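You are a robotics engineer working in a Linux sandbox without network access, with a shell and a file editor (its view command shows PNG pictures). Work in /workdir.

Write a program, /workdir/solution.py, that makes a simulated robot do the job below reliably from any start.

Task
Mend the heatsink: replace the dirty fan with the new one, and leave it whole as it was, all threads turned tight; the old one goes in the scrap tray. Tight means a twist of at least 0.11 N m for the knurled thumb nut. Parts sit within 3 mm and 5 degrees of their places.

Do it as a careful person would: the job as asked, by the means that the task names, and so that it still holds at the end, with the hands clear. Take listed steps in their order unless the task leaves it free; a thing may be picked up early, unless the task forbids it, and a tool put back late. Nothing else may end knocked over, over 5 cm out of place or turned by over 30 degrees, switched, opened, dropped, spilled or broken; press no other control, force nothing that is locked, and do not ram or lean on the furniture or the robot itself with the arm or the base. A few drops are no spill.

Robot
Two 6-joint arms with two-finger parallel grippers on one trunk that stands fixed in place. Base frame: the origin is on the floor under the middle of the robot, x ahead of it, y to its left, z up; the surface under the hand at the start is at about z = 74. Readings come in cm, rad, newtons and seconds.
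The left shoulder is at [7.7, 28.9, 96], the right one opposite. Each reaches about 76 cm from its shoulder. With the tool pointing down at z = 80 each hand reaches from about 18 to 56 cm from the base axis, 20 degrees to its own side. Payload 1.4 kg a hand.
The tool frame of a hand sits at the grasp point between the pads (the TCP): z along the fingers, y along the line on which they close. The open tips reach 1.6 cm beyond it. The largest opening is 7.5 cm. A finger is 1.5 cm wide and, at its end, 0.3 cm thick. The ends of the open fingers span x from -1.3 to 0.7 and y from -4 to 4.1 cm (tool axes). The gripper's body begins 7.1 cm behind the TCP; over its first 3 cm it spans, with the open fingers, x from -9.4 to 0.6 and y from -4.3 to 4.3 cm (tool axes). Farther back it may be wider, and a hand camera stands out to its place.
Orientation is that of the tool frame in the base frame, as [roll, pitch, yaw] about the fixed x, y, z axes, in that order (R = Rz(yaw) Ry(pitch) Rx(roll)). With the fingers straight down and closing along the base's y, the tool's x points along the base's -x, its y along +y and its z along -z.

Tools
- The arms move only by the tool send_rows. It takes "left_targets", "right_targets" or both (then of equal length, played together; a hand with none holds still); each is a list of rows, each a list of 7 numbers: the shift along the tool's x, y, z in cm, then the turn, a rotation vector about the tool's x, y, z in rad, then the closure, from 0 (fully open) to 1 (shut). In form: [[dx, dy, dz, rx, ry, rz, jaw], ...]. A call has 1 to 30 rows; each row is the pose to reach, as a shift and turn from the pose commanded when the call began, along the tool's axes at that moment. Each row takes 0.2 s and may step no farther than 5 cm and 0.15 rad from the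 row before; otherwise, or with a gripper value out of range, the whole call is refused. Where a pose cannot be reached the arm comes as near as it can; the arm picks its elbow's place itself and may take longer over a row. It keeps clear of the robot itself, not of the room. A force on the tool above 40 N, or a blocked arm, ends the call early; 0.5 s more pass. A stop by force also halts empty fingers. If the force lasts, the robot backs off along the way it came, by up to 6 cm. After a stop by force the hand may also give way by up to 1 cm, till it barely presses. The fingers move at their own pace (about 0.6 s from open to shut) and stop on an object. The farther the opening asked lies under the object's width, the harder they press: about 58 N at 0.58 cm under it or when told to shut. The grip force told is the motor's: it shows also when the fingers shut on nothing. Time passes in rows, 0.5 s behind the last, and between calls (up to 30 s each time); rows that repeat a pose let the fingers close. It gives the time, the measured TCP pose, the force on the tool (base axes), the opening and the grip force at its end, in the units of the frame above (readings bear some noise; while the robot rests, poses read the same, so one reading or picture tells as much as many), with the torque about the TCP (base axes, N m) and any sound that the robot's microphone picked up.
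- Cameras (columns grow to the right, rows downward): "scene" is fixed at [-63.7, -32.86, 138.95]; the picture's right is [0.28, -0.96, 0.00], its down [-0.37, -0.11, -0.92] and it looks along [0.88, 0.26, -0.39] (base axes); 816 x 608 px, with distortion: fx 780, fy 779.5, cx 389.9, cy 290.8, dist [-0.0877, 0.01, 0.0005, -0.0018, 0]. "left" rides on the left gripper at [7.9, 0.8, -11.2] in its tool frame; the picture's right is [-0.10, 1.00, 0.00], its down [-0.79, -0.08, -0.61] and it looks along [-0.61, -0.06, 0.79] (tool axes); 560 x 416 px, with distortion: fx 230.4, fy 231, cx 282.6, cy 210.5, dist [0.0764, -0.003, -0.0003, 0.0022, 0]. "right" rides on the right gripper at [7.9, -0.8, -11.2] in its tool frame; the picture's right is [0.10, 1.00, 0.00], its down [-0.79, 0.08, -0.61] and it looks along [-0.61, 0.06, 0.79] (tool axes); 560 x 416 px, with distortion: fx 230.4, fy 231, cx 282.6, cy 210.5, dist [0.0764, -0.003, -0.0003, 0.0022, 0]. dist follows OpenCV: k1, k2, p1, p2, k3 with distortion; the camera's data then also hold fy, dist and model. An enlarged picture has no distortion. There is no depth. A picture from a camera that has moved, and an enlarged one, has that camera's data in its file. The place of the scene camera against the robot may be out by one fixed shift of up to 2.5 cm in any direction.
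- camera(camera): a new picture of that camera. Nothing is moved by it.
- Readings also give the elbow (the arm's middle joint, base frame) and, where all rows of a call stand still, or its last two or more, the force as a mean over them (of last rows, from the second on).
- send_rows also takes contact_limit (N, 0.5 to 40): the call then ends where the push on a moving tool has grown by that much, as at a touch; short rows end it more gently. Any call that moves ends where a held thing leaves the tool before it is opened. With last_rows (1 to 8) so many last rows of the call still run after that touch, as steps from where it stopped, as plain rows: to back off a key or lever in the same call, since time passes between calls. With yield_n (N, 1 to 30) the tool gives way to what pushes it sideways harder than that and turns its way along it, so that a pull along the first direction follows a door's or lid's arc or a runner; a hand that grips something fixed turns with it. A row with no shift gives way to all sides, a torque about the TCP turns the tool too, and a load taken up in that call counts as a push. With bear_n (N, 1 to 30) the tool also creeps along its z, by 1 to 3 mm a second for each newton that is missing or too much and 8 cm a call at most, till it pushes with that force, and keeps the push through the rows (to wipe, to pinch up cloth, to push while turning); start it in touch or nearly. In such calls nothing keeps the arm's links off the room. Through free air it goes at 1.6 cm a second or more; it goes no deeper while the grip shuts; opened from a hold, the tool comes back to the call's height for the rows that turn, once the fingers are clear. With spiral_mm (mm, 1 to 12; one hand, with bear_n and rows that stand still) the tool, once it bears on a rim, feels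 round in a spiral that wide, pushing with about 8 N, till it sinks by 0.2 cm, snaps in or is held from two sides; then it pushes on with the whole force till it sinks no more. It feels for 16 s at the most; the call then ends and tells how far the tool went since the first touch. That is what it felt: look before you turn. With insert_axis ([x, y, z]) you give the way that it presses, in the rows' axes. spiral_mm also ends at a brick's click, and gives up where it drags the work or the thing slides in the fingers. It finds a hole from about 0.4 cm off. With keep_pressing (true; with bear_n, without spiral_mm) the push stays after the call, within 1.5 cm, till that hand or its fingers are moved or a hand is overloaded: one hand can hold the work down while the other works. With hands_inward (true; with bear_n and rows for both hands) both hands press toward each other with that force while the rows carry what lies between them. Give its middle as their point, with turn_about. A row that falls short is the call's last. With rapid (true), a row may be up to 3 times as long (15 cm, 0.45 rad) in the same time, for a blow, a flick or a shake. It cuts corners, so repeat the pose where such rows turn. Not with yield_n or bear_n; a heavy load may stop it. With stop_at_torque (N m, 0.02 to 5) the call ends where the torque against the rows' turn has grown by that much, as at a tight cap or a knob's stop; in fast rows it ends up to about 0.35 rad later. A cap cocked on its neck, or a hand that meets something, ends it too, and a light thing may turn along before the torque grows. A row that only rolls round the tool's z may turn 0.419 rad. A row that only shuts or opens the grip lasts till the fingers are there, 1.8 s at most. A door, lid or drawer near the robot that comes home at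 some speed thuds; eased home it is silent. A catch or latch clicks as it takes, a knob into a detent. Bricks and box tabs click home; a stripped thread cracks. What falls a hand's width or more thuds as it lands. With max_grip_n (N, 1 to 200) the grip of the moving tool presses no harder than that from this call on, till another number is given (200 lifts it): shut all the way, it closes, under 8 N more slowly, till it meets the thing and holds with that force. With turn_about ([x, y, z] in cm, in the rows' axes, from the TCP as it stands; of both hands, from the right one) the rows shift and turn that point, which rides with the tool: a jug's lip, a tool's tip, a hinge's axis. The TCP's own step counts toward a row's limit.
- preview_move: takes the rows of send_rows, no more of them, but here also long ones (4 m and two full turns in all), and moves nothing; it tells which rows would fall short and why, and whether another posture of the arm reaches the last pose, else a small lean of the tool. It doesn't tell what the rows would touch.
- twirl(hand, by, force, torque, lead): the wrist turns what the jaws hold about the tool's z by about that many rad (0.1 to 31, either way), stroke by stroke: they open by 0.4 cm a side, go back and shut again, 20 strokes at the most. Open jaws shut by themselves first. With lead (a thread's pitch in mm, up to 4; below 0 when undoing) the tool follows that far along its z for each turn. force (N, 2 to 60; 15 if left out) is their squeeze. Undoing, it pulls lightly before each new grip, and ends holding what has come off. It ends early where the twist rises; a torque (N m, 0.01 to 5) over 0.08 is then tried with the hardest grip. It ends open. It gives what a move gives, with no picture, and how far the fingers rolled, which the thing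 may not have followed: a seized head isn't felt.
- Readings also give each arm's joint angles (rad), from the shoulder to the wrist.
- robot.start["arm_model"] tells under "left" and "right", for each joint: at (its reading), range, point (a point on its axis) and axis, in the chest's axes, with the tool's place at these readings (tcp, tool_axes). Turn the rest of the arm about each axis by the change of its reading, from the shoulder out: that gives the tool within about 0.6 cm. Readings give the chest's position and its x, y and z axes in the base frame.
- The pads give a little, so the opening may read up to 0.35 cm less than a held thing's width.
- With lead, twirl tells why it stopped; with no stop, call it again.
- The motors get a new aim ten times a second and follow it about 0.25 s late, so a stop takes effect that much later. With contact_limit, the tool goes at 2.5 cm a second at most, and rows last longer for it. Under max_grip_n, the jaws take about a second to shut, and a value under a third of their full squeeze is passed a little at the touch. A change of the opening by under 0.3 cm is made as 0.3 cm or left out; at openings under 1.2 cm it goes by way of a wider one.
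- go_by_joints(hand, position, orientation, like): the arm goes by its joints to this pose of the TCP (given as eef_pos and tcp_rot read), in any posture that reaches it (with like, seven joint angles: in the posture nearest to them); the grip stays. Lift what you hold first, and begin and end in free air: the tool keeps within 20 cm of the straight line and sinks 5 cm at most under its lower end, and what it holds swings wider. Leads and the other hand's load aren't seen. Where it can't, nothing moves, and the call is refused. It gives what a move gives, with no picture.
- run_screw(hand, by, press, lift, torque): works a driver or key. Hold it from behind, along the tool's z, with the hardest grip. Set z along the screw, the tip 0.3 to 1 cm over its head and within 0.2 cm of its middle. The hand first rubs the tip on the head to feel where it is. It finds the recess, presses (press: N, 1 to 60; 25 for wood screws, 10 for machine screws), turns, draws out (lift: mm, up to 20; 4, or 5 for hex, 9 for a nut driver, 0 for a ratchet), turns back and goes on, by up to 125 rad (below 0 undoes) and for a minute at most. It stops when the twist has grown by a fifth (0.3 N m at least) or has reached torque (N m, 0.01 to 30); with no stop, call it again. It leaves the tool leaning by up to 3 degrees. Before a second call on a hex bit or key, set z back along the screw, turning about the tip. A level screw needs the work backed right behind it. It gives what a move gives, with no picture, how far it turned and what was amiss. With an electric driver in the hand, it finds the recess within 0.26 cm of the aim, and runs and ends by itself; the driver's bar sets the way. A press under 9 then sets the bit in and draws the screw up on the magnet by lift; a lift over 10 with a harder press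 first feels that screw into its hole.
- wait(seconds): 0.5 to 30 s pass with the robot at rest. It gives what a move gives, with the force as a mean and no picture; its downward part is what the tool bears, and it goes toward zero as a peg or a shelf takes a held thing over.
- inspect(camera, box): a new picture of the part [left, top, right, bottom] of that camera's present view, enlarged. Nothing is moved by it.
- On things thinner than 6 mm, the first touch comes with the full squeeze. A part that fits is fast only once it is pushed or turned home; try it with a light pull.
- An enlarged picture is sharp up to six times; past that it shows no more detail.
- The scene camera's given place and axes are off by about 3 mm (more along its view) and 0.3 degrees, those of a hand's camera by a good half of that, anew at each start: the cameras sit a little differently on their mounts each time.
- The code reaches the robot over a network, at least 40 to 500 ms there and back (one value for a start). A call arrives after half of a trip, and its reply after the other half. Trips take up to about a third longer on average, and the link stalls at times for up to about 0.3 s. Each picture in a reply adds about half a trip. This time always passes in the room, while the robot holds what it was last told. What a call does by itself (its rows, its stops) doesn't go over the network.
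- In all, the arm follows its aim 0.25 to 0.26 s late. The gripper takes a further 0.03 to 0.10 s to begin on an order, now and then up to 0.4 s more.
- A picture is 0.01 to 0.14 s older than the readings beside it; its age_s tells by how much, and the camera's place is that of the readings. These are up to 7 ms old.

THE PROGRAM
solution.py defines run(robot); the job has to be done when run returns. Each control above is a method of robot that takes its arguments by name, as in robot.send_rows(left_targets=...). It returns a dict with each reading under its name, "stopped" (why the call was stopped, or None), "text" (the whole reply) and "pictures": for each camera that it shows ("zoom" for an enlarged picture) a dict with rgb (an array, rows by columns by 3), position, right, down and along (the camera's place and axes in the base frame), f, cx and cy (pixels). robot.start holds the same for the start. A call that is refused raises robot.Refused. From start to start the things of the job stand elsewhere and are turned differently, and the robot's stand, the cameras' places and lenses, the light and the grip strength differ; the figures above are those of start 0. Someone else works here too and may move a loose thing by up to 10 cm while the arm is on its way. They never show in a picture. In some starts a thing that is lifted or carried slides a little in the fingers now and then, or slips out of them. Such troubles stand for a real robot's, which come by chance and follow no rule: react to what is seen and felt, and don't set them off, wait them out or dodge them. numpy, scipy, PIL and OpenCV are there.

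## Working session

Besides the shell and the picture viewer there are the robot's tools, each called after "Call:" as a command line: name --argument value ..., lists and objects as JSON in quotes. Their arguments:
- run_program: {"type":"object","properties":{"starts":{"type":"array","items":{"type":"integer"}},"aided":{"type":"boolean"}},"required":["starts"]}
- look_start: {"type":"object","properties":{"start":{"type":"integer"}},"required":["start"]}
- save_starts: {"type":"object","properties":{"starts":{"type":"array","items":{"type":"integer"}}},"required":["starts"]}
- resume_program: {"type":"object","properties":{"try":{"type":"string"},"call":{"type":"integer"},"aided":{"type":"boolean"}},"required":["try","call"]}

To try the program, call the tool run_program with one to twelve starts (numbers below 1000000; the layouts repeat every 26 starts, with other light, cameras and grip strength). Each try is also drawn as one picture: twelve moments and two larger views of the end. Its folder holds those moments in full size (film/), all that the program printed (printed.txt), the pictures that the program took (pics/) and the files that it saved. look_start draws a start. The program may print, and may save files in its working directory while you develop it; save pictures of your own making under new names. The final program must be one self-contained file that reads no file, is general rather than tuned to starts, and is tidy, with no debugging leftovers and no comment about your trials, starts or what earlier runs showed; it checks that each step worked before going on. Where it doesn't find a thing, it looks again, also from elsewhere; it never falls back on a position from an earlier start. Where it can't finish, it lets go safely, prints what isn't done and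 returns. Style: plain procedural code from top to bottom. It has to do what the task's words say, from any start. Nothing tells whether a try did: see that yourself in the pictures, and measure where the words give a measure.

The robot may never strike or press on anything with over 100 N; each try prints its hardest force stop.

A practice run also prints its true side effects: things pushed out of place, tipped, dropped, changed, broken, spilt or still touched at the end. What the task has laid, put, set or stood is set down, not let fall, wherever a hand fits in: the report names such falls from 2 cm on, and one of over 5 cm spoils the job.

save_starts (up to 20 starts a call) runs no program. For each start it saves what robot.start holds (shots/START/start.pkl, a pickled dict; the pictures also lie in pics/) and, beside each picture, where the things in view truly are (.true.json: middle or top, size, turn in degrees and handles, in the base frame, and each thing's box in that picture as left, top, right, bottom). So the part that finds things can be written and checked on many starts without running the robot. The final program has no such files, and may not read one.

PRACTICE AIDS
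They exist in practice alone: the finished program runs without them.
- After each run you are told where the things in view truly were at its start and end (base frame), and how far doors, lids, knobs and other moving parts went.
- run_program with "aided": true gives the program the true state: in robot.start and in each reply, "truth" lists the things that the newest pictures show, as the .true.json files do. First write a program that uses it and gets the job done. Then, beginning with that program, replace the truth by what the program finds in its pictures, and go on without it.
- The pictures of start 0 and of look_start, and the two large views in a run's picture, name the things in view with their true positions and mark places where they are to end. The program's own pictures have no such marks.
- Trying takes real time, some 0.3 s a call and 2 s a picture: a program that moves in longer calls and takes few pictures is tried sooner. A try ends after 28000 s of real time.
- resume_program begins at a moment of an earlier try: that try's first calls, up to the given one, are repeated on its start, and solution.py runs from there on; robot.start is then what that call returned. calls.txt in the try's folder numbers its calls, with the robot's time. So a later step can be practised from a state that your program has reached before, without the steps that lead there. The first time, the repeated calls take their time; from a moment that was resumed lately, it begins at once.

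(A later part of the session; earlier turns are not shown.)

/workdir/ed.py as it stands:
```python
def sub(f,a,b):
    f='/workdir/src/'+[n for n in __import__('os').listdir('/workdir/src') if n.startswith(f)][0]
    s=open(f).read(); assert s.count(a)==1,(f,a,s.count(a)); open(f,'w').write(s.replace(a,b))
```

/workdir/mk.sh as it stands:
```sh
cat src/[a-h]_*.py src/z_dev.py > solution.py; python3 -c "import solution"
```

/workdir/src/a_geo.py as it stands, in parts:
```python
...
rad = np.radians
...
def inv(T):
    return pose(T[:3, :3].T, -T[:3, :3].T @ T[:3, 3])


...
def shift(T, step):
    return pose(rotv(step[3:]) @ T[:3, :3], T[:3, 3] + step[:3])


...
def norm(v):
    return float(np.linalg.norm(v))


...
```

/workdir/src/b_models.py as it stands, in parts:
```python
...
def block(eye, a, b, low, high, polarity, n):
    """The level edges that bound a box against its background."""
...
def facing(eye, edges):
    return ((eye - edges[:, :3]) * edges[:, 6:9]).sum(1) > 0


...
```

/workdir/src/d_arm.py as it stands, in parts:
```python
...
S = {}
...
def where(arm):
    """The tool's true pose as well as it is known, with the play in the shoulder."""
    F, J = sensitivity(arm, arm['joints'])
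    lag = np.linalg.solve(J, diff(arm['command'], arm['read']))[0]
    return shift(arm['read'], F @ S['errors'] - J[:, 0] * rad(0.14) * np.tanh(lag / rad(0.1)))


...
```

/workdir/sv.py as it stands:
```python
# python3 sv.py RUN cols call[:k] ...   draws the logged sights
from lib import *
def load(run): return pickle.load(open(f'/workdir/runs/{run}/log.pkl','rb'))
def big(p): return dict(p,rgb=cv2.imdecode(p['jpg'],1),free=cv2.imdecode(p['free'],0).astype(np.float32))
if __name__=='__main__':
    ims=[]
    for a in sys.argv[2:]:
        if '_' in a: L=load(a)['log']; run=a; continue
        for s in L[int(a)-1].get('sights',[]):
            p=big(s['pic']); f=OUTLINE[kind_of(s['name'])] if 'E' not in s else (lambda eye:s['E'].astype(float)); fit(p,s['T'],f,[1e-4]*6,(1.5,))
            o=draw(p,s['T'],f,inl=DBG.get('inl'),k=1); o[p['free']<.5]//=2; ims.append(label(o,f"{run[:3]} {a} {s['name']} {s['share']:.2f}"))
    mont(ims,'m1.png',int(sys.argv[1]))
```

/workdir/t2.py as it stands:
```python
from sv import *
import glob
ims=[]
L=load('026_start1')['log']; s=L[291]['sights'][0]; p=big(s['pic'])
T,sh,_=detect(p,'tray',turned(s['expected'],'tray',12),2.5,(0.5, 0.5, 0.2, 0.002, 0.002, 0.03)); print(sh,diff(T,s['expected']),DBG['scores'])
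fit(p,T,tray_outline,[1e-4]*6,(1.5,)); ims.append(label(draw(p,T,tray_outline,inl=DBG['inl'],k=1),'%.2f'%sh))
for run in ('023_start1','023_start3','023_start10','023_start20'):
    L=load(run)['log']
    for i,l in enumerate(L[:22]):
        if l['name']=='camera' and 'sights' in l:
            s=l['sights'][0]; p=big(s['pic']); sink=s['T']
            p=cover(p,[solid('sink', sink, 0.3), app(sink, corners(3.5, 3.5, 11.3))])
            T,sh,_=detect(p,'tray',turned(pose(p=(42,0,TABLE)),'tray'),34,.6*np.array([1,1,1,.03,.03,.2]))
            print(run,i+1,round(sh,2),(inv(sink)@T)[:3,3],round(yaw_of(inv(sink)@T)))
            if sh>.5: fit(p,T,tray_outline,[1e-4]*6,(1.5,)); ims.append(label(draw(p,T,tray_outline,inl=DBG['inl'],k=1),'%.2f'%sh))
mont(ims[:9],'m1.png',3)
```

View /workdir/m1.png

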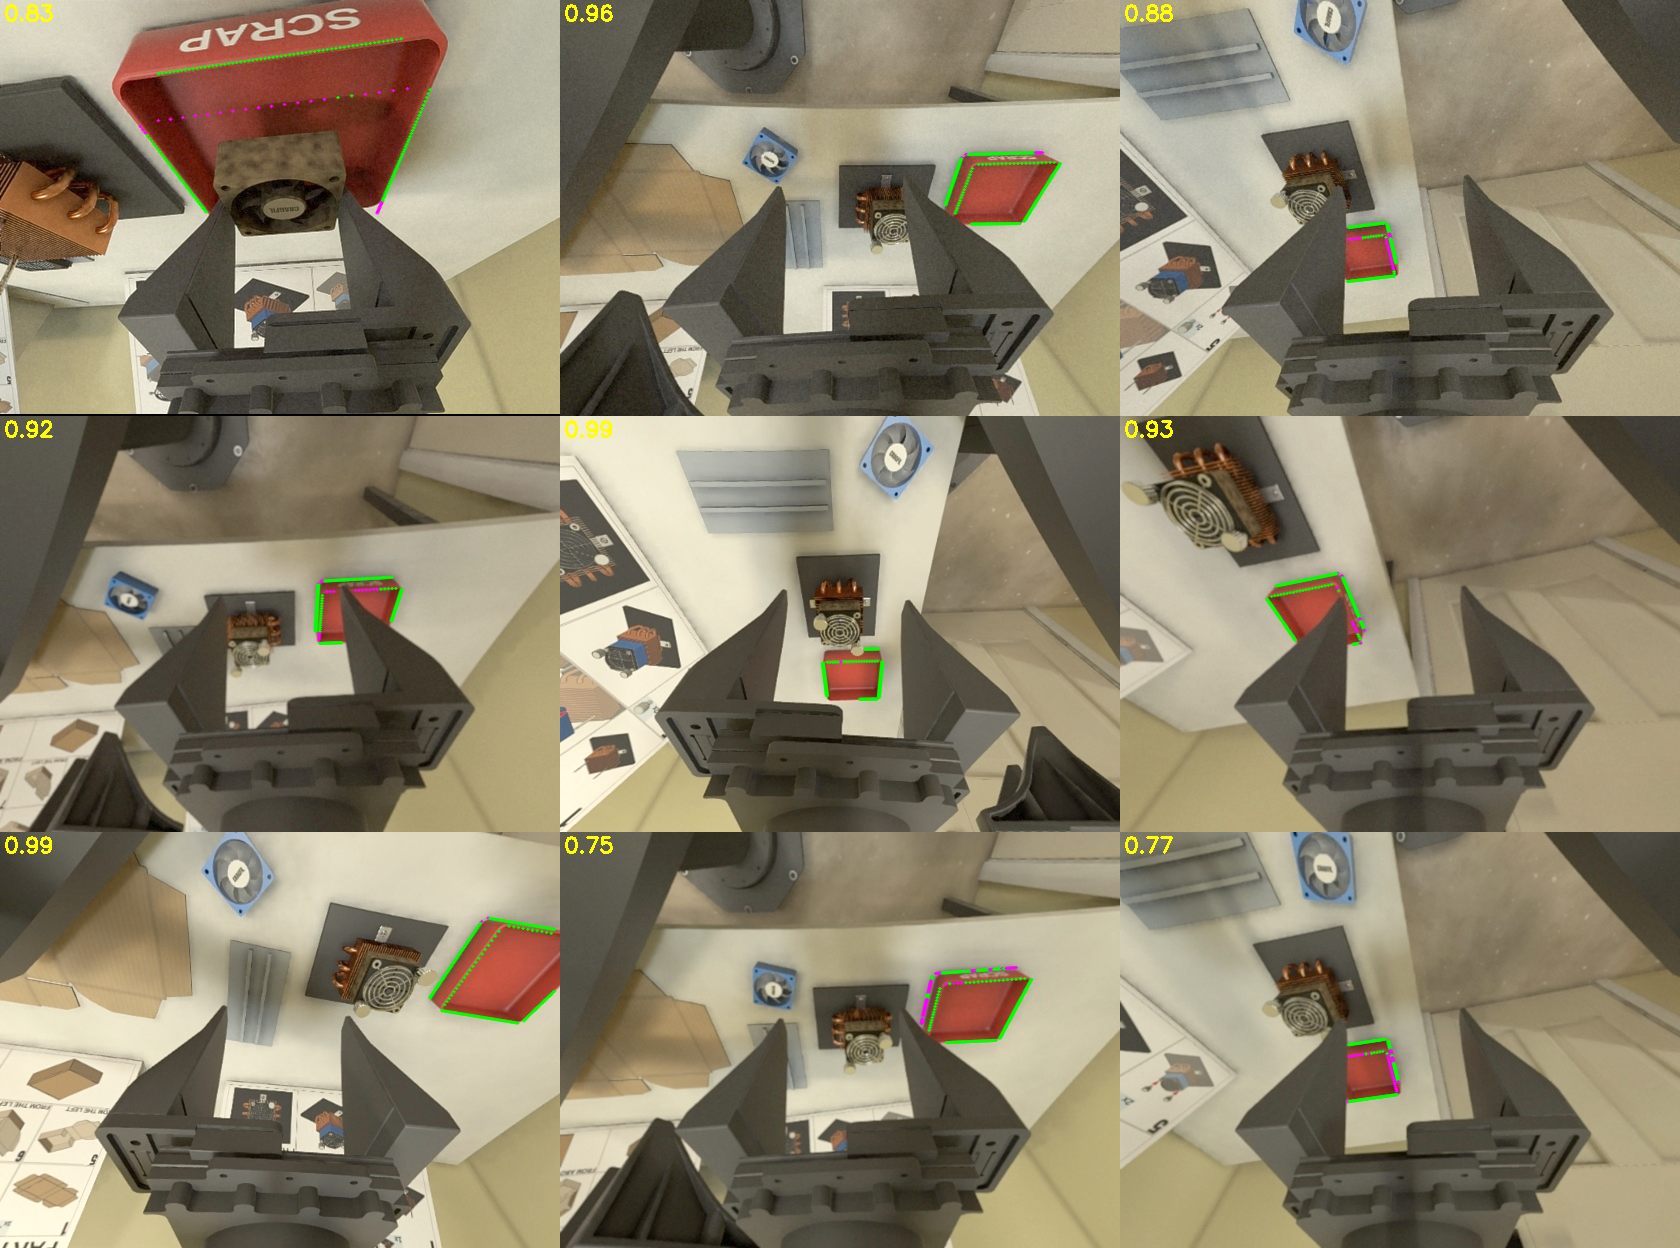

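```bash
cd /workdir; python3 - <<'E'
from ed import sub
sub('b',"""    rim = block(eye, 6.2, 5.7, 3.5, 3.5, 0, 20)
    return np.vstack([block(eye, 6.5, 6, 0.3, 3.5, 1, 60), rim[facing(eye, rim)]])
""","""    \"\"\"From close by, the inner rim of a near wall stands in for its foot, which may be out of view.\"\"\"
    outer, inner = block(eye, 6.5, 6, 0.3, 3.5, 1, 60), block(eye, 6.2, 5.7, 3.5, 3.5, 0, 60)
    return np.where((facing(eye, outer) & (norm(eye) < 24))[:, None], inner, outer)
""")
sub('d',"""    P[-3:, -3:] += np.eye(3) * (4 if surprise > 40 and arm['trained'] else 1e-4)
""","""    moved = surprise > 40 and arm['trained']
    P[-3:, -3:] += np.eye(3) * (4 if moved else 1e-4)
""")
sub('d',"""    sink['pose'] = shift(sink['pose'], [x, y, 0, 0, 0, turn * rad(3)])
""","""    change = shift(sink['pose'], [x, y, 0, 0, 0, turn * rad(3)]) @ inv(sink['pose'])
    for thing in [sink] if moved else S['things'].values():
        if not thing['mounted']:
            thing['pose'] = change @ thing['pose']
""")
sub('d','''    """Updates the errors and the heatsink's place from the pose in which the heatsink was seen."""''','''    """Updates the errors and the heatsink's place from the pose in which the heatsink was seen.
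    The other things were placed against the heatsink and follow it, unless it has really moved."""''')
E
python3 t2.py; grep -n "doubt'\]\[-3" src/*
```

```text
0.9096045197740112 [-0.54  0.77 -0.11  0.    0.    0.03] [np.float32(0.5547702), np.float32(0.45657858), np.float32(0.4112773), np.float32(0.31095782)]
023_start1 5 0.95 [18.62  2.03 -0.17] 0
023_start1 10 0.0 [-12.35  -1.74  -0.59] -43
023_start1 12 0.88 [18.71  1.39 -0.24] -1
023_start1 14 0.0 [-11.06  -2.21   0.02] -44
023_start3 5 0.99 [18.79  1.55 -0.72] 0
023_start3 10 1.0 [18.93  2.06 -0.47] 0
023_start3 12 0.97 [18.84  1.8  -0.48] 0
023_start3 14 0.99 [18.82  1.95 -0.32] 0
023_start10 5 0.9 [18.79  1.81 -0.44] 0
023_start10 10 0.0 [-8.49 -3.43 -1.18] -46
023_start10 12 0.87 [18.75  1.41 -0.22] -2
023_start10 14 0.0 [-7.65 -2.15 -0.2 ] -45
023_start20 5 0.98 [18.73  1.72 -0.64] 1
023_start20 10 1.0 [19.23  2.03 -0.6 ] 0
023_start20 12 0.98 [18.72  2.02 -0.12] 1
023_start20 14 0.9 [19.78  1.4  -1.24] 1
src/e_look.py:206:                    S['doubt'][-3:, -3:] += 9 * np.eye(3)
```

```bash
cd /workdir; python3 - <<'E'
from ed import sub
sub('d',"moved = surprise > 40 and arm['trained']","moved = arm['trained'] and (surprise > 40 or P[-1, -1] > 4)")
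E
sh mk.sh
```

```text
(no output)
```

Call:
run_program --starts '[104,108,110,115,119,120,122,126,129,106]'

```text
start 104: the program ran to its end; ended at 975 s after 434 calls; force stops 0; side effects: none; picture: runs/027_start104/film.png
truly, at the start (base frame, cm): new fan middle [20.5, -9.7, 75.2], turned -87.0 degrees; dust filter middle [38.2, -1.4, 82.6], turned -135.0 degrees; wire guard middle [38.2, -1.4, 83.4], turned -135.0 degrees; knurled thumb nut middle [38.2, 2.1, 84.1], turned -135.0 degrees; knurled thumb nut middle [38.2, -4.9, 84.1], turned -135.0 degrees; dirty fan middle [38.2, -1.4, 81.0], turned -135.0 degrees; cool scrap top [49.9, 13.1, 74.4], turned -135.0 degrees; copper heatsink middle [38.2, -1.4, 78.9], turned -135.0 degrees; scrap tray middle [49.9, 13.1, 75.7], turned -135.0 degrees; ribbed parts rest middle [33.6, -19.4, 74.6], turned -135.0 degrees; brown parts box lid flap middle [20.5, -24.0, 74.1], turned to 0.0 degrees (shut 90.0, open 0.0); brown parts box lid middle [14.0, -30.6, 74.1], turned to 0.0 degrees (shut 90.0, open 0.0); brown parts box right lid wing middle [21.7, -37.9, 74.1], turned to 0.0 degrees (shut 90.0, open 0.0); brown parts box left back ear middle [-1.2, -29.2, 74.1], turned to 0.0 degrees (shut 90.0, open 0.0); brown parts box back wall middle [7.1, -37.4, 74.1], turned to -0.0 degrees (shut 90.0, open 0.0); leaflet middle [58.7, -33.9, 87.3], turned -141.0 degrees
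truly, at the end (base frame, cm): new fan middle [20.5, -9.7, 75.2], turned -87.0 degrees; dust filter middle [36.2, -21.9, 75.5], turned 135.0 degrees; wire guard middle [30.9, -16.0, 75.5], turned -135.0 degrees; knurled thumb nut middle [25.1, -0.1, 75.0], turned 102.0 degrees; knurled thumb nut middle [28.6, 3.3, 75.0], turned -166.0 degrees; dirty fan middle [49.6, 13.2, 75.6], turned -137.0 degrees; cool scrap top [49.9, 13.1, 74.4], turned -135.0 degrees; brown parts box right lid wing middle [21.7, -37.9, 74.1], turned to 0.0 degrees (shut 90.0, open 0.0); brown parts box lid flap middle [20.5, -24.0, 74.1], turned to 0.0 degrees (shut 90.0, open 0.0); brown parts box right back ear middle [15.3, -45.7, 74.1], turned to 0.0 degrees (shut 90.0, open 0.0); brown parts box lid middle [14.0, -30.6, 74.1], turned to 0.0 degrees (shut 90.0, open 0.0); ribbed parts rest middle [33.6, -19.4, 74.6], turned -135.0 degrees; brown parts box back wall middle [7.1, -37.4, 74.1], turned to -0.0 degrees (shut 90.0, open 0.0); leaflet middle [58.7, -33.9, 87.3], turned -141.0 degrees; leaflet middle [23.6, -68.1, 87.3], turned -135.0 degrees; door lever middle [57.3, 58.9, 102.1], turned to -0.0 degrees (shut 0.0, open 40.0)
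truly, parts that move: brown parts box lid flap turns from 90 (shut) to 0 (open) degrees: 0 at the start, 0 to 0 on the way, 0 at the end; brown parts box lid turns from 90 (shut) to 0 (open) degrees: 0 at the start, 0 to 0 on the way, 0 at the end; brown parts box right lid wing turns from 90 (shut) to 0 (open) degrees: 0 at the start, 0 to 0 on the way, 0 at the end; brown parts box left back ear turns from 90 (shut) to 0 (open) degrees: 0 at the start, 0 to 0 on the way, 0 at the end; brown parts box back wall turns from 90 (shut) to 0 (open) degrees: -0 at the start, -0 to -0 on the way, -0 at the end; brown parts box right back ear turns from 90 (shut) to 0 (open) degrees: 0 at the start, 0 to 0 on the way, 0 at the end; brown parts box right side turns from 90 (shut) to 0 (open) degrees: 0 at the start, 0 to 0 on the way, 0 at the end; door lever turns from 0 (shut) to 40 (open) degrees: -0 at the start, -0 to -0 on the way, -0 at the end
Trying again: the second nut does not show on its stud
Trying again: the heatsink is not where it was
Trying again: the rest is not where it was
Trying again: the new fan is not where it was
Trying again: the new fan is not where it was
Trying again: the new fan is not where it was
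Trying again: the new fan is not where it was
Trying again: the new fan is not where it was
Trying again: the new fan is not where it was
Giving up: the new fan is not where it was. Not done: mount the new fan, mount the filter, mount the guard, tighten the first nut, tighten the second nut.

start 108: the program ran to its end; ended at 47 s after 24 calls; force stops 0; side effects: none; picture: runs/027_start108/film.png
truly, at the start (base frame, cm): new fan middle [29.0, -19.4, 75.2], turned -148.0 degrees; dust filter middle [48.8, -12.0, 82.6], turned -135.0 degrees; wire guard middle [48.8, -12.0, 83.4], turned -135.0 degrees; knurled thumb nut middle [48.8, -8.5, 84.1], turned -135.0 degrees; knurled thumb nut middle [48.8, -15.5, 84.1], turned -135.0 degrees; dirty fan middle [48.8, -12.0, 81.0], turned -135.0 degrees; cool scrap top [60.5, 2.5, 74.4], turned -135.0 degrees; brown parts box lid flap middle [31.1, -34.6, 74.1], turned to 0.0 degrees (shut 90.0, open 0.0); ribbed parts rest middle [44.2, -30.0, 74.6], turned -135.0 degrees; brown parts box left lid wing middle [17.3, -33.4, 74.1], turned to 0.0 degrees (shut 90.0, open 0.0); brown parts box lid middle [24.6, -41.2, 74.1], turned to 0.0 degrees (shut 90.0, open 0.0); copper heatsink middle [48.8, -12.0, 78.9], turned -135.0 degrees; brown parts box right lid wing middle [32.3, -48.5, 74.1], turned to 0.0 degrees (shut 90.0, open 0.0); brown parts box back wall middle [17.7, -48.0, 74.1], turned to -0.0 degrees (shut 90.0, open 0.0); brown parts box right back ear middle [26.0, -56.3, 74.1], turned to 0.0 degrees (shut 90.0, open 0.0); scrap tray middle [60.5, 2.5, 75.7], turned -135.0 degrees
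truly, at the end (base frame, cm): new fan middle [29.0, -19.4, 75.2], turned -148.0 degrees; dust filter middle [48.8, -12.0, 82.6], turned -135.0 degrees; wire guard middle [48.8, -12.0, 83.4], turned -135.0 degrees; knurled thumb nut middle [48.8, -8.5, 84.1], turned -135.0 degrees; knurled thumb nut middle [48.8, -15.5, 84.1], turned -135.0 degrees; dirty fan middle [48.8, -12.0, 81.0], turned -135.0 degrees; cool scrap top [60.5, 2.5, 74.4], turned -135.0 degrees; brown parts box lid middle [24.6, -41.2, 74.1], turned to 0.0 degrees (shut 90.0, open 0.0); brown parts box lid flap middle [31.1, -34.6, 74.1], turned to 0.0 degrees (shut 90.0, open 0.0); brown parts box left lid wing middle [17.3, -33.4, 74.1], turned to 0.0 degrees (shut 90.0, open 0.0); brown parts box back wall middle [17.7, -48.0, 74.1], turned to -0.0 degrees (shut 90.0, open 0.0); brown parts box right lid wing middle [32.3, -48.5, 74.1], turned to 0.0 degrees (shut 90.0, open 0.0); brown parts box left back ear middle [9.4, -39.8, 74.1], turned to 0.0 degrees (shut 90.0, open 0.0); brown parts box middle [10.5, -55.3, 74.1], turned -45.0 degrees; ribbed parts rest middle [44.2, -30.0, 74.6], turned -135.0 degrees; brown parts box left side middle [2.2, -47.0, 74.1], turned to 0.0 degrees (shut 90.0, open 0.0)
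truly, parts that move: brown parts box lid flap turns from 90 (shut) to 0 (open) degrees: 0 at the start, 0 to 0 on the way, 0 at the end; brown parts box left lid wing turns from 90 (shut) to 0 (open) degrees: 0 at the start, 0 to 0 on the way, 0 at the end; brown parts box lid turns from 90 (shut) to 0 (open) degrees: 0 at the start, 0 to 0 on the way, 0 at the end; brown parts box right lid wing turns from 90 (shut) to 0 (open) degrees: 0 at the start, 0 to 0 on the way, 0 at the end; brown parts box back wall turns from 90 (shut) to 0 (open) degrees: -0 at the start, -0 to -0 on the way, -0 at the end; brown parts box right back ear turns from 90 (shut) to 0 (open) degrees: 0 at the start, 0 to 0 on the way, 0 at the end; door turns from 0 (shut) to 100 (open) degrees: 0 at the start, 0 to 0 on the way, 0 at the end; door lever turns from 0 (shut) to 40 (open) degrees: -0 at the start, -0 to -0 on the way, -0 at the end
Trying again: left hand out of reach, approached as far as the arm can
Trying again: left hand out of reach, approached as far as the arm can
Giving up: it found no way there; nothing moved. Not done: find the things, take off the first nut, take off the second nut, lay the guard aside, lay the filter aside, scrap the dirty fan, mount the new fan, mount the filter, mount the guard, tighten the first nut, tighten the second nut.

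start 110: the program ran to its end; ended at 953 s after 477 calls; force stops 0; side effects: cool fan on the floor; picture: runs/027_start110/film.png
truly, at the start (base frame, cm): new fan middle [23.5, -5.9, 75.2], turned -145.0 degrees; dust filter middle [38.2, -1.4, 82.6], turned -135.0 degrees; wire guard middle [38.2, -1.4, 83.4], turned -135.0 degrees; knurled thumb nut middle [38.2, 2.1, 84.1], turned -135.0 degrees; knurled thumb nut middle [38.2, -4.9, 84.1], turned -135.0 degrees; dirty fan middle [38.2, -1.4, 81.0], turned -135.0 degrees; cool scrap top [49.8, 13.1, 74.4], turned -135.0 degrees; ribbed parts rest middle [33.6, -19.4, 74.6], turned -135.0 degrees; brown parts box lid flap middle [20.5, -24.0, 74.1], turned to 0.0 degrees (shut 90.0, open 0.0); copper heatsink middle [38.2, -1.4, 78.9], turned -135.0 degrees; scrap tray middle [49.8, 13.1, 75.7], turned -135.0 degrees; brown parts box lid middle [14.0, -30.6, 74.1], turned to 0.0 degrees (shut 90.0, open 0.0); brown parts box right lid wing middle [21.7, -37.9, 74.1], turned to 0.0 degrees (shut 90.0, open 0.0); leaflet middle [70.1, -21.5, 87.3], turned -135.0 degrees
truly, at the end (base frame, cm): new fan middle [36.4, 24.2, 1.2], turned 87.0 degrees; dust filter middle [37.0, -22.0, 75.5], turned -137.0 degrees; wire guard middle [31.0, -16.7, 75.4], turned -135.0 degrees; knurled thumb nut middle [24.2, 1.2, 74.9], turned -7.0 degrees; knurled thumb nut middle [30.4, 7.9, 74.9], turned 14.0 degrees; dirty fan middle [50.1, 12.9, 75.6], turned -135.0 degrees; cool scrap top [49.8, 13.1, 74.4], turned -135.0 degrees; brown parts box right lid wing middle [21.7, -37.9, 74.1], turned to 0.0 degrees (shut 90.0, open 0.0); brown parts box right back ear middle [15.4, -45.7, 74.1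], turned to 0.0 degrees (shut 90.0, open 0.0); brown parts box lid middle [14.0, -30.6, 74.1], turned to 0.0 degrees (shut 90.0, open 0.0); brown parts box lid flap middle [20.5, -24.0, 74.1], turned to 0.0 degrees (shut 90.0, open 0.0); ribbed parts rest middle [33.6, -19.4, 74.6], turned -135.0 degrees; leaflet middle [23.6, -68.1, 87.3], turned -135.0 degrees; scrap tray middle [49.8, 13.1, 75.7], turned -135.0 degrees; door middle [36.9, 79.3, 99.9], turned to 0.0 degrees (shut 0.0, open 100.0)
truly, parts that move: brown parts box lid flap turns from 90 (shut) to 0 (open) degrees: 0 at the start, 0 to 0 on the way, 0 at the end; brown parts box lid turns from 90 (shut) to 0 (open) degrees: 0 at the start, 0 to 0 on the way, 0 at the end; brown parts box right lid wing turns from 90 (shut) to 0 (open) degrees: 0 at the start, 0 to 0 on the way, 0 at the end; brown parts box right back ear turns from 90 (shut) to 0 (open) degrees: 0 at the start, 0 to 0 on the way, 0 at the end; door lever turns from 0 (shut) to 40 (open) degrees: -0 at the start, -0 to -0 on the way, -0 at the end; door turns from 0 (shut) to 100 (open) degrees: 0 at the start, 0 to 0 on the way, 0 at the end
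Trying again: the hand is held up
Trying again: the heatsink is not where it was
Trying again: the tray is not where it was
Trying again: the new fan is not where it was
Trying again: the new fan is nowhere to be seen
Giving up: the new fan is nowhere to be seen. Not done: mount the new fan, mount the filter, mount the guard, tighten the first nut, tighten the second nut.

start 115: the program ran to its end; ended at 735 s after 352 calls; force stops 0; side effects: none; picture: runs/027_start115/film.png
truly, at the start (base frame, cm): new fan middle [33.5, -15.9, 75.2], turned 44.0 degrees; dust filter middle [48.8, -12.0, 82.6], turned -135.0 degrees; wire guard middle [48.8, -12.0, 83.4], turned -135.0 degrees; knurled thumb nut middle [48.8, -8.5, 84.1], turned -135.0 degrees; knurled thumb nut middle [48.8, -15.6, 84.1], turned -135.0 degrees; dirty fan middle [48.8, -12.0, 81.0], turned -135.0 degrees; cool scrap top [60.5, 2.5, 74.4], turned -135.0 degrees; ribbed parts rest middle [44.2, -30.1, 74.6], turned -135.0 degrees; brown parts box lid flap middle [31.1, -34.6, 74.1], turned to 0.0 degrees (shut 90.0, open 0.0); copper heatsink middle [48.8, -12.0, 78.9], turned -135.0 degrees; brown parts box left lid wing middle [17.3, -33.4, 74.1], turned to 0.0 degrees (shut 90.0, open 0.0); brown parts box lid middle [24.6, -41.2, 74.1], turned to 0.0 degrees (shut 90.0, open 0.0); brown parts box right lid wing middle [32.3, -48.5, 74.1], turned to 0.0 degrees (shut 90.0, open 0.0); brown parts box back wall middle [17.7, -48.0, 74.1], turned to -0.0 degrees (shut 90.0, open 0.0); scrap tray middle [60.5, 2.5, 75.7], turned -135.0 degrees; leaflet middle [69.4, -41.2, 87.3], turned -142.0 degrees
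truly, at the end (base frame, cm): new fan middle [33.5, -15.9, 75.2], turned 44.0 degrees; dust filter middle [46.9, -32.6, 75.5], turned 135.0 degrees; wire guard middle [41.2, -26.9, 75.4], turned -135.0 degrees; knurled thumb nut middle [41.6, -3.2, 75.0], turned 151.0 degrees; knurled thumb nut middle [38.2, -8.5, 75.0], turned 108.0 degrees; dirty fan middle [48.8, -12.0, 81.0], turned -135.0 degrees; cool scrap top [60.5, 2.5, 74.4], turned -135.0 degrees; brown parts box lid flap middle [31.1, -34.6, 74.1], turned to 0.0 degrees (shut 90.0, open 0.0); brown parts box lid middle [24.6, -41.2, 74.1], turned to 0.0 degrees (shut 90.0, open 0.0); brown parts box left lid wing middle [17.3, -33.4, 74.1], turned to 0.0 degrees (shut 90.0, open 0.0); brown parts box right lid wing middle [32.3, -48.5, 74.1], turned to 0.0 degrees (shut 90.0, open 0.0); brown parts box back wall middle [17.7, -48.0, 74.1], turned to -0.0 degrees (shut 90.0, open 0.0); ribbed parts rest middle [44.2, -30.1, 74.6], turned -135.0 degrees; brown parts box right back ear middle [26.0, -56.4, 74.1], turned to 0.0 degrees (shut 90.0, open 0.0); brown parts box middle [10.5, -55.3, 74.1], turned -45.0 degrees; brown parts box left side middle [2.2, -47.0, 74.1], turned to 0.0 degrees (shut 90.0, open 0.0)
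truly, parts that move: brown parts box lid flap turns from 90 (shut) to 0 (open) degrees: 0 at the start, 0 to 0 on the way, 0 at the end; brown parts box left lid wing turns from 90 (shut) to 0 (open) degrees: 0 at the start, 0 to 0 on the way, 0 at the end; brown parts box lid turns from 90 (shut) to 0 (open) degrees: 0 at the start, 0 to 0 on the way, 0 at the end; brown parts box right lid wing turns from 90 (shut) to 0 (open) degrees: 0 at the start, 0 to 0 on the way, 0 at the end; brown parts box back wall turns from 90 (shut) to 0 (open) degrees: -0 at the start, -0 to -0 on the way, -0 at the end; brown parts box right side turns from 90 (shut) to 0 (open) degrees: 0 at the start, 0 to 0 on the way, 0 at the end; brown parts box right back ear turns from 90 (shut) to 0 (open) degrees: 0 at the start, 0 to 0 on the way, 0 at the end; door turns from 0 (shut) to 100 (open) degrees: 0 at the start, 0 to 0 on the way, 0 at the end
Trying again: the second nut does not show on its stud
Trying again: the heatsink has moved
Trying again: the heatsink is not where it was
Trying again: the heatsink has moved
Trying again: the rest is not where it was
Trying again: no arm can take the dirty fan there
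Trying again: no arm can take the dirty fan there
Trying again: no arm can take the dirty fan there
Trying again: no arm can take the dirty fan there
Trying again: no arm can take the dirty fan there
Trying again: no arm can take the dirty fan there
Giving up: no arm can take the dirty fan there. Not done: scrap the dirty fan, mount the new fan, mount the filter, mount the guard, tighten the first nut, tighten the second nut.

start 119: the program ran to its end; ended at 514 s after 255 calls; force stops 0; side effects: none; picture: runs/027_start119/film.png
truly, at the start (base frame, cm): new fan middle [27.5, -21.1, 75.2], turned -49.0 degrees; dust filter middle [45.3, -15.6, 82.6], turned -135.0 degrees; wire guard middle [45.3, -15.6, 83.4], turned -135.0 degrees; knurled thumb nut middle [45.3, -12.0, 84.1], turned -135.0 degrees; knurled thumb nut middle [45.3, -19.1, 84.1], turned -135.0 degrees; dirty fan middle [45.3, -15.6, 81.0], turned -135.0 degrees; cool scrap top [56.9, -1.1, 74.4], turned -135.0 degrees; ribbed parts rest middle [40.7, -33.6, 74.6], turned -135.0 degrees; brown parts box lid flap middle [27.6, -38.2, 74.1], turned to 0.0 degrees (shut 90.0, open 0.0); copper heatsink middle [45.3, -15.6, 78.9], turned -135.0 degrees; brown parts box lid middle [21.0, -44.7, 74.1], turned to 0.0 degrees (shut 90.0, open 0.0); brown parts box left lid wing middle [13.7, -37.0, 74.1], turned to 0.0 degrees (shut 90.0, open 0.0); brown parts box right lid wing middle [28.8, -52.0, 74.1], turned to 0.0 degrees (shut 90.0, open 0.0); brown parts box back wall middle [14.2, -51.6, 74.1], turned to -0.0 degrees (shut 90.0, open 0.0); brown parts box right back ear middle [22.4, -59.9, 74.1], turned to 0.0 degrees (shut 90.0, open 0.0); leaflet middle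 [68.5, -41.4, 87.3], turned -131.0 degrees
truly, at the end (base frame, cm): new fan middle [27.5, -21.1, 75.2], turned -49.0 degrees; dust filter middle [45.3, -15.6, 82.6], turned -135.0 degrees; wire guard middle [45.2, -15.6, 83.4], turned -135.0 degrees; knurled thumb nut middle [52.3, -25.8, 75.0], turned 154.0 degrees; knurled thumb nut middle [41.1, -4.3, 75.0], turned -166.0 degrees; dirty fan middle [45.3, -15.6, 81.0], turned -135.0 degrees; cool scrap top [56.9, -1.1, 74.4], turned -135.0 degrees; brown parts box lid flap middle [27.6, -38.2, 74.1], turned to 0.0 degrees (shut 90.0, open 0.0); brown parts box lid middle [21.0, -44.7, 74.1], turned to 0.0 degrees (shut 90.0, open 0.0); brown parts box left lid wing middle [13.7, -37.0, 74.1], turned to 0.0 degrees (shut 90.0, open 0.0); ribbed parts rest middle [40.7, -33.6, 74.6], turned -135.0 degrees; brown parts box right lid wing middle [28.8, -52.0, 74.1], turned to 0.0 degrees (shut 90.0, open 0.0); brown parts box back wall middle [14.2, -51.6, 74.1], turned to -0.0 degrees (shut 90.0, open 0.0); door middle [44.0, 65.2, 99.9], turned to 0.0 degrees (shut 0.0, open 100.0); brown parts box right back ear middle [22.4, -59.9, 74.1], turned to 0.0 degrees (shut 90.0, open 0.0); copper heatsink middle [45.3, -15.6, 78.9], turned -135.0 degrees
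truly, parts that move: brown parts box lid flap turns from 90 (shut) to 0 (open) degrees: 0 at the start, 0 to 0 on the way, 0 at the end; brown parts box lid turns from 90 (shut) to 0 (open) degrees: 0 at the start, 0 to 0 on the way, 0 at the end; brown parts box left lid wing turns from 90 (shut) to 0 (open) degrees: 0 at the start, 0 to 0 on the way, 0 at the end; brown parts box right lid wing turns from 90 (shut) to 0 (open) degrees: 0 at the start, 0 to 0 on the way, 0 at the end; brown parts box back wall turns from 90 (shut) to 0 (open) degrees: -0 at the start, -0 to -0 on the way, -0 at the end; brown parts box right back ear turns from 90 (shut) to 0 (open) degrees: 0 at the start, 0 to 0 on the way, 0 at the end; door turns from 0 (shut) to 100 (open) degrees: 0 at the start, 0 to 0 on the way, 0 at the end
Trying again: the heatsink has moved
Trying again: the heatsink is not where it was
Trying again: the heatsink is not where it was
Trying again: the heatsink is not where it was
Trying again: the heatsink is not where it was
Trying again: the heatsink is not where it was
Trying again: the heatsink is not where it was
Giving up: the heatsink is not where it was. Not done: lay the guard aside, lay the filter aside, scrap the dirty fan, mount the new fan, mount the filter, mount the guard, tighten the first nut, tighten the second nut.

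start 120: the program ran to its end; ended at 738 s after 366 calls; force stops 0; side effects: none; picture: runs/027_start120/film.png
truly, at the start (base frame, cm): new fan middle [20.7, -7.3, 75.2], turned -130.0 degrees; dust filter middle [38.2, -1.4, 82.6], turned -135.0 degrees; wire guard middle [38.2, -1.4, 83.4], turned -135.0 degrees; knurled thumb nut middle [38.2, 2.1, 84.1], turned -135.0 degrees; knurled thumb nut middle [38.2, -4.9, 84.1], turned -135.0 degrees; dirty fan middle [38.2, -1.4, 81.0], turned -135.0 degrees; cool scrap top [49.8, 13.1, 74.4], turned -135.0 degrees; ribbed parts rest middle [33.6, -19.4, 74.6], turned -135.0 degrees; brown parts box lid flap middle [20.5, -24.0, 74.1], turned to 0.0 degrees (shut 90.0, open 0.0); copper heatsink middle [38.2, -1.4, 78.9], turned -135.0 degrees; scrap tray middle [49.8, 13.1, 75.7], turned -135.0 degrees; brown parts box lid middle [14.0, -30.6, 74.1], turned to 0.0 degrees (shut 90.0, open 0.0); brown parts box right lid wing middle [21.7, -37.9, 74.1], turned to 0.0 degrees (shut 90.0, open 0.0); leaflet middle [69.8, -18.5, 87.3], turned -125.0 degrees
truly, at the end (base frame, cm): new fan middle [20.7, -7.3, 75.2], turned -130.0 degrees; dust filter middle [36.4, -21.9, 75.5], turned 134.0 degrees; wire guard middle [30.8, -16.8, 75.4], turned -135.0 degrees; knurled thumb nut middle [28.3, 2.9, 75.0], turned 105.0 degrees; knurled thumb nut middle [31.3, 6.3, 75.0], turned -157.0 degrees; dirty fan middle [49.9, 12.9, 75.6], turned -135.0 degrees; cool scrap top [49.8, 13.1, 74.4], turned -135.0 degrees; brown parts box right lid wing middle [21.7, -37.9, 74.1], turned to 0.0 degrees (shut 90.0, open 0.0); brown parts box lid flap middle [20.5, -24.0, 74.1], turned to 0.0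 degrees (shut 90.0, open 0.0); brown parts box right back ear middle [15.4, -45.7, 74.1], turned to 0.0 degrees (shut 90.0, open 0.0); brown parts box lid middle [14.0, -30.6, 74.1], turned to 0.0 degrees (shut 90.0, open 0.0); ribbed parts rest middle [33.6, -19.4, 74.6], turned -135.0 degrees; brown parts box back wall middle [7.1, -37.4, 74.1], turned to -0.0 degrees (shut 90.0, open 0.0); door lever middle [57.3, 58.9, 102.1], turned to -0.0 degrees (shut 0.0, open 40.0); leaflet middle [23.6, -68.1, 87.3], turned -135.0 degrees; brown parts box right side middle [8.2, -53.0, 74.1], turned to 0.0 degrees (shut 90.0, open 0.0)
truly, parts that move: brown parts box lid flap turns from 90 (shut) to 0 (open) degrees: 0 at the start, 0 to 0 on the way, 0 at the end; brown parts box lid turns from 90 (shut) to 0 (open) degrees: 0 at the start, 0 to 0 on the way, 0 at the end; brown parts box right lid wing turns from 90 (shut) to 0 (open) degrees: 0 at the start, 0 to 0 on the way, 0 at the end; brown parts box right side turns from 90 (shut) to 0 (open) degrees: 0 at the start, 0 to 0 on the way, 0 at the end; brown parts box right back ear turns from 90 (shut) to 0 (open) degrees: 0 at the start, 0 to 0 on the way, 0 at the end; door lever turns from 0 (shut) to 40 (open) degrees: -0 at the start, -0 to -0 on the way, -0 at the end; door turns from 0 (shut) to 100 (open) degrees: 0 at the start, 0 to 0 on the way, 0 at the end; brown parts box back wall turns from 90 (shut) to 0 (open) degrees: -0 at the start, -0 to -0 on the way, -0 at the end
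Trying again: the heatsink is not where it was
Trying again: the rest is not where it was
Trying again: the tray is not where it was
Trying again: no arm can take the new fan there
Trying again: no arm can take the new fan there
Trying again: no arm can take the new fan there
Trying again: no arm can take the new fan there
Trying again: no arm can take the new fan there
Trying again: no arm can take the new fan there
Giving up: no arm can take the new fan there. Not done: mount the new fan, mount the filter, mount the guard, tighten the first nut, tighten the second nut.

start 122: the program ran to its end; ended at 484 s after 208 calls; force stops 0; side effects: none; picture: runs/027_start122/film.png
truly, at the start (base frame, cm): new fan middle [21.6, -22.0, 75.2], turned 116.0 degrees; dust filter middle [41.7, -12.0, 82.6], turned -135.0 degrees; wire guard middle [41.7, -12.0, 83.4], turned -135.0 degrees; knurled thumb nut middle [41.7, -8.5, 84.1], turned -135.0 degrees; knurled thumb nut middle [41.7, -15.5, 84.1], turned -135.0 degrees; dirty fan middle [41.7, -12.0, 81.0], turned -135.0 degrees; cool scrap top [53.4, 2.5, 74.4], turned -135.0 degrees; ribbed parts rest middle [37.1, -30.0, 74.6], turned -135.0 degrees; brown parts box lid flap middle [24.1, -34.6, 74.1], turned to 0.0 degrees (shut 90.0, open 0.0); copper heatsink middle [41.7, -12.0, 78.9], turned -135.0 degrees; brown parts box lid middle [17.5, -41.2, 74.1], turned to 0.0 degrees (shut 90.0, open 0.0); brown parts box right lid wing middle [25.3, -48.5, 74.1], turned to 0.0 degrees (shut 90.0, open 0.0); scrap tray middle [53.4, 2.5, 75.7], turned -135.0 degrees; leaflet middle [66.5, -17.1, 87.3], turned -131.0 degrees
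truly, at the end (base frame, cm): new fan middle [21.6, -22.0, 75.2], turned 116.0 degrees; dust filter middle [41.7, -12.0, 82.6], turned -135.0 degrees; wire guard middle [41.7, -12.0, 83.4], turned -135.0 degrees; knurled thumb nut middle [27.1, -12.4, 75.0], turned -165.0 degrees; knurled thumb nut middle [41.7, -15.5, 84.3], turned -56.0 degrees; dirty fan middle [41.7, -12.0, 81.0], turned -135.0 degrees; cool scrap top [53.4, 2.5, 74.4], turned -135.0 degrees; brown parts box lid flap middle [24.1, -34.6, 74.1], turned to 0.0 degrees (shut 90.0, open 0.0); ribbed parts rest middle [37.1, -30.0, 74.6], turned -135.0 degrees; brown parts box lid middle [17.5, -41.2, 74.1], turned to 0.0 degrees (shut 90.0, open 0.0); brown parts box right lid wing middle [25.3, -48.5, 74.1], turned to 0.0 degrees (shut 90.0, open 0.0); brown parts box right back ear middle [18.9, -56.3, 74.1], turned to 0.0 degrees (shut 90.0, open 0.0); door middle [40.4, 68.7, 99.9], turned to 0.0 degrees (shut 0.0, open 100.0); door lever middle [60.8, 48.3, 102.1], turned to -0.0 degrees (shut 0.0, open 40.0); copper heatsink middle [41.7, -12.0, 78.9], turned -135.0 degrees; leaflet middle [27.1, -78.7, 87.3], turned -135.0 degrees
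truly, parts that move: brown parts box lid flap turns from 90 (shut) to 0 (open) degrees: 0 at the start, 0 to 0 on the way, 0 at the end; brown parts box lid turns from 90 (shut) to 0 (open) degrees: 0 at the start, 0 to 0 on the way, 0 at the end; brown parts box right lid wing turns from 90 (shut) to 0 (open) degrees: 0 at the start, 0 to 0 on the way, 0 at the end; brown parts box left lid wing turns from 90 (shut) to 0 (open) degrees: 0 at the start, 0 to 0 on the way, 0 at the end; brown parts box back wall turns from 90 (shut) to 0 (open) degrees: -0 at the start, -0 to -0 on the way, -0 at the end; brown parts box right back ear turns from 90 (shut) to 0 (open) degrees: 0 at the start, 0 to 0 on the way, 0 at the end; door turns from 0 (shut) to 100 (open) degrees: 0 at the start, 0 to 0 on the way, 0 at the end; door lever turns from 0 (shut) to 40 (open) degrees: -0 at the start, -0 to -0 on the way, -0 at the end
Trying again: left hand out of reach, approached as far as the arm can
Trying again: the hand is held up
Trying again: the second nut does not show on its stud
Trying again: the second nut is not where it was
Trying again: the second nut is not where it was
Trying again: the second nut is not where it was
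Trying again: no arm can take the second nut there
Giving up: no arm can take the second nut there. Not done: take off the second nut, lay the guard aside, lay the filter aside, scrap the dirty fan, mount the new fan, mount the filter, mount the guard, tighten the first nut, tighten the second nut.

start 126: the program ran to its end; ended at 697 s after 376 calls; force stops 0; side effects: none; picture: runs/027_start126/film.png
truly, at the start (base frame, cm): new fan middle [25.2, -4.7, 75.2], turned 52.0 degrees; dust filter middle [45.3, 5.7, 82.6], turned -135.0 degrees; wire guard middle [45.3, 5.7, 83.4], turned -135.0 degrees; knurled thumb nut middle [45.3, 9.2, 84.1], turned -135.0 degrees; knurled thumb nut middle [45.3, 2.1, 84.1], turned -135.0 degrees; dirty fan middle [45.3, 5.7, 81.0], turned -135.0 degrees; cool scrap top [56.9, 20.2, 74.4], turned -135.0 degrees; brown parts box lid flap middle [27.6, -17.0, 74.1], turned to 0.0 degrees (shut 90.0, open 0.0); ribbed parts rest middle [40.7, -12.4, 74.6], turned -135.0 degrees; copper heatsink middle [45.3, 5.7, 78.9], turned -135.0 degrees; brown parts box left lid wing middle [13.7, -15.8, 74.1], turned to 0.0 degrees (shut 90.0, open 0.0); brown parts box lid middle [21.0, -23.5, 74.1], turned to 0.0 degrees (shut 90.0, open 0.0); brown parts box right lid wing middle [28.8, -30.8, 74.1], turned to 0.0 degrees (shut 90.0, open 0.0); scrap tray middle [56.9, 20.2, 75.7], turned -135.0 degrees; brown parts box back wall middle [14.2, -30.4, 74.1], turned to -0.0 degrees (shut 90.0, open 0.0); brown parts box right back ear middle [22.4, -38.7, 74.1], turned to 0.0 degrees (shut 90.0, open 0.0)
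truly, at the end (base frame, cm): new fan middle [25.2, -4.7, 75.2], turned 52.0 degrees; dust filter middle [43.8, -15.3, 75.5], turned -135.0 degrees; wire guard middle [38.3, -9.5, 75.5], turned -134.0 degrees; knurled thumb nut middle [30.1, 4.7, 75.0], turned 153.0 degrees; knurled thumb nut middle [33.2, 0.2, 75.0], turned 154.0 degrees; dirty fan middle [56.8, 20.2, 75.6], turned -135.0 degrees; cool scrap top [56.9, 20.2, 74.4], turned -135.0 degrees; brown parts box right back ear middle [22.4, -38.7, 74.1], turned to 0.0 degrees (shut 90.0, open 0.0); brown parts box right lid wing middle [28.8, -30.8, 74.1], turned to 0.0 degrees (shut 90.0, open 0.0); leaflet middle [30.7, -61.1, 87.3], turned -135.0 degrees; brown parts box back wall middle [14.2, -30.4, 74.1], turned to -0.0 degrees (shut 90.0, open 0.0); brown parts box lid middle [21.0, -23.5, 74.1], turned to 0.0 degrees (shut 90.0, open 0.0); brown parts box right side middle [15.2, -45.9, 74.1], turned to 0.0 degrees (shut 90.0, open 0.0); brown parts box lid flap middle [27.6, -17.0, 74.1], turned to 0.0 degrees (shut 90.0, open 0.0); brown parts box middle [7.0, -37.6, 74.1], turned -45.0 degrees; brown parts box left lid wing middle [13.7, -15.8, 74.1], turned to 0.0 degrees (shut 90.0, open 0.0)
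truly, parts that move: brown parts box lid flap turns from 90 (shut) to 0 (open) degrees: 0 at the start, 0 to 0 on the way, 0 at the end; brown parts box left lid wing turns from 90 (shut) to 0 (open) degrees: 0 at the start, 0 to 0 on the way, 0 at the end; brown parts box lid turns from 90 (shut) to 0 (open) degrees: 0 at the start, 0 to 0 on the way, 0 at the end; brown parts box right lid wing turns from 90 (shut) to 0 (open) degrees: 0 at the start, 0 to 0 on the way, 0 at the end; brown parts box back wall turns from 90 (shut) to 0 (open) degrees: -0 at the start, -0 to -0 on the way, -0 at the end; brown parts box right back ear turns from 90 (shut) to 0 (open) degrees: 0 at the start, 0 to 0 on the way, 0 at the end; brown parts box right side turns from 90 (shut) to 0 (open) degrees: 0 at the start, 0 to 0 on the way, 0 at the end
Trying again: the heatsink is not where it was
Trying again: the rest is not where it was
Trying again: left hand out of reach, approached as far as the arm can
Trying again: left hand out of reach, approached as far as the arm can
Trying again: left hand out of reach, approached as far as the arm can
Trying again: left hand out of reach, approached as far as the arm can
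Trying again: left hand out of reach, approached as far as the arm can
Trying again: left hand out of reach, approached as far as the arm can
Giving up: left hand out of reach, approached as far as the arm can. Not done: mount the new fan, mount the filter, mount the guard, tighten the first nut, tighten the second nut.

start 129: the program ran to its end; ended at 944 s after 448 calls; force stops 0; side effects: none; picture: runs/027_start129/film.png
truly, at the start (base frame, cm): new fan middle [20.6, -14.1, 75.2], turned 1.0 degrees; dust filter middle [41.7, -4.9, 82.6], turned -135.0 degrees; wire guard middle [41.7, -4.9, 83.4], turned -135.0 degrees; knurled thumb nut middle [41.7, -1.4, 84.1], turned -135.0 degrees; knurled thumb nut middle [41.7, -8.5, 84.1], turned -135.0 degrees; dirty fan middle [41.7, -4.9, 81.0], turned -135.0 degrees; cool scrap top [53.4, 9.5, 74.4], turned -135.0 degrees; ribbed parts rest middle [37.1, -23.0, 74.6], turned -135.0 degrees; brown parts box lid flap middle [24.0, -27.6, 74.1], turned to 0.0 degrees (shut 90.0, open 0.0); copper heatsink middle [41.7, -4.9, 78.9], turned -135.0 degrees; scrap tray middle [53.4, 9.5, 75.7], turned -135.0 degrees; brown parts box lid middle [17.5, -34.1, 74.1], turned to 0.0 degrees (shut 90.0, open 0.0); brown parts box right lid wing middle [25.3, -41.4, 74.1], turned to 0.0 degrees (shut 90.0, open 0.0); leaflet middle [67.2, -29.2, 87.3], turned -136.0 degrees
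truly, at the end (base frame, cm): new fan middle [20.6, -14.1, 75.2], turned 1.0 degrees; dust filter middle [39.7, -25.3, 75.5], turned 135.0 degrees; wire guard middle [34.4, -19.8, 75.4], turned -135.0 degrees; knurled thumb nut middle [26.3, -6.0, 75.0], turned -168.0 degrees; knurled thumb nut middle [31.2, -0.2, 75.0], turned -170.0 degrees; dirty fan middle [53.8, 10.1, 75.6], turned -134.0 degrees; cool scrap top [53.4, 9.5, 74.4], turned -135.0 degrees; brown parts box right lid wing middle [25.3, -41.4, 74.1], turned to 0.0 degrees (shut 90.0, open 0.0); brown parts box lid middle [17.5, -34.1, 74.1], turned to 0.0 degrees (shut 90.0, open 0.0); brown parts box lid flap middle [24.0, -27.6, 74.1], turned to 0.0 degrees (shut 90.0, open 0.0); brown parts box right back ear middle [18.9, -49.3, 74.1], turned to 0.0 degrees (shut 90.0, open 0.0); brown parts box back wall middle [10.6, -41.0, 74.1], turned to -0.0 degrees (shut 90.0, open 0.0); ribbed parts rest middle [37.1, -23.0, 74.6], turned -135.0 degrees; brown parts box right side middle [11.7, -56.5, 74.1], turned to 0.0 degrees (shut 90.0, open 0.0); brown parts box middle [3.4, -48.2, 74.1], turned -45.0 degrees; door lever middle [60.9, 55.4, 102.1], turned to -0.0 degrees (shut 0.0, open 40.0)
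truly, parts that move: brown parts box lid flap turns from 90 (shut) to 0 (open) degrees: 0 at the start, 0 to 0 on the way, 0 at the end; brown parts box lid turns from 90 (shut) to 0 (open) degrees: 0 at the start, 0 to 0 on the way, 0 at the end; brown parts box right lid wing turns from 90 (shut) to 0 (open) degrees: 0 at the start, 0 to 0 on the way, 0 at the end; brown parts box right front ear turns from 90 (shut) to 0 (open) degrees: -0 at the start, -0 to -0 on the way, -0 at the end; brown parts box right back ear turns from 90 (shut) to 0 (open) degrees: 0 at the start, 0 to 0 on the way, 0 at the end; brown parts box back wall turns from 90 (shut) to 0 (open) degrees: -0 at the start, -0 to -0 on the way, -0 at the end; brown parts box left lid wing turns from 90 (shut) to 0 (open) degrees: 0 at the start, 0 to 0 on the way, 0 at the end; door lever turns from 0 (shut) to 40 (open) degrees: -0 at the start, -0 to -0 on the way, -0 at the end
Trying again: the second nut does not show on its stud
Trying again: the heatsink is not where it was
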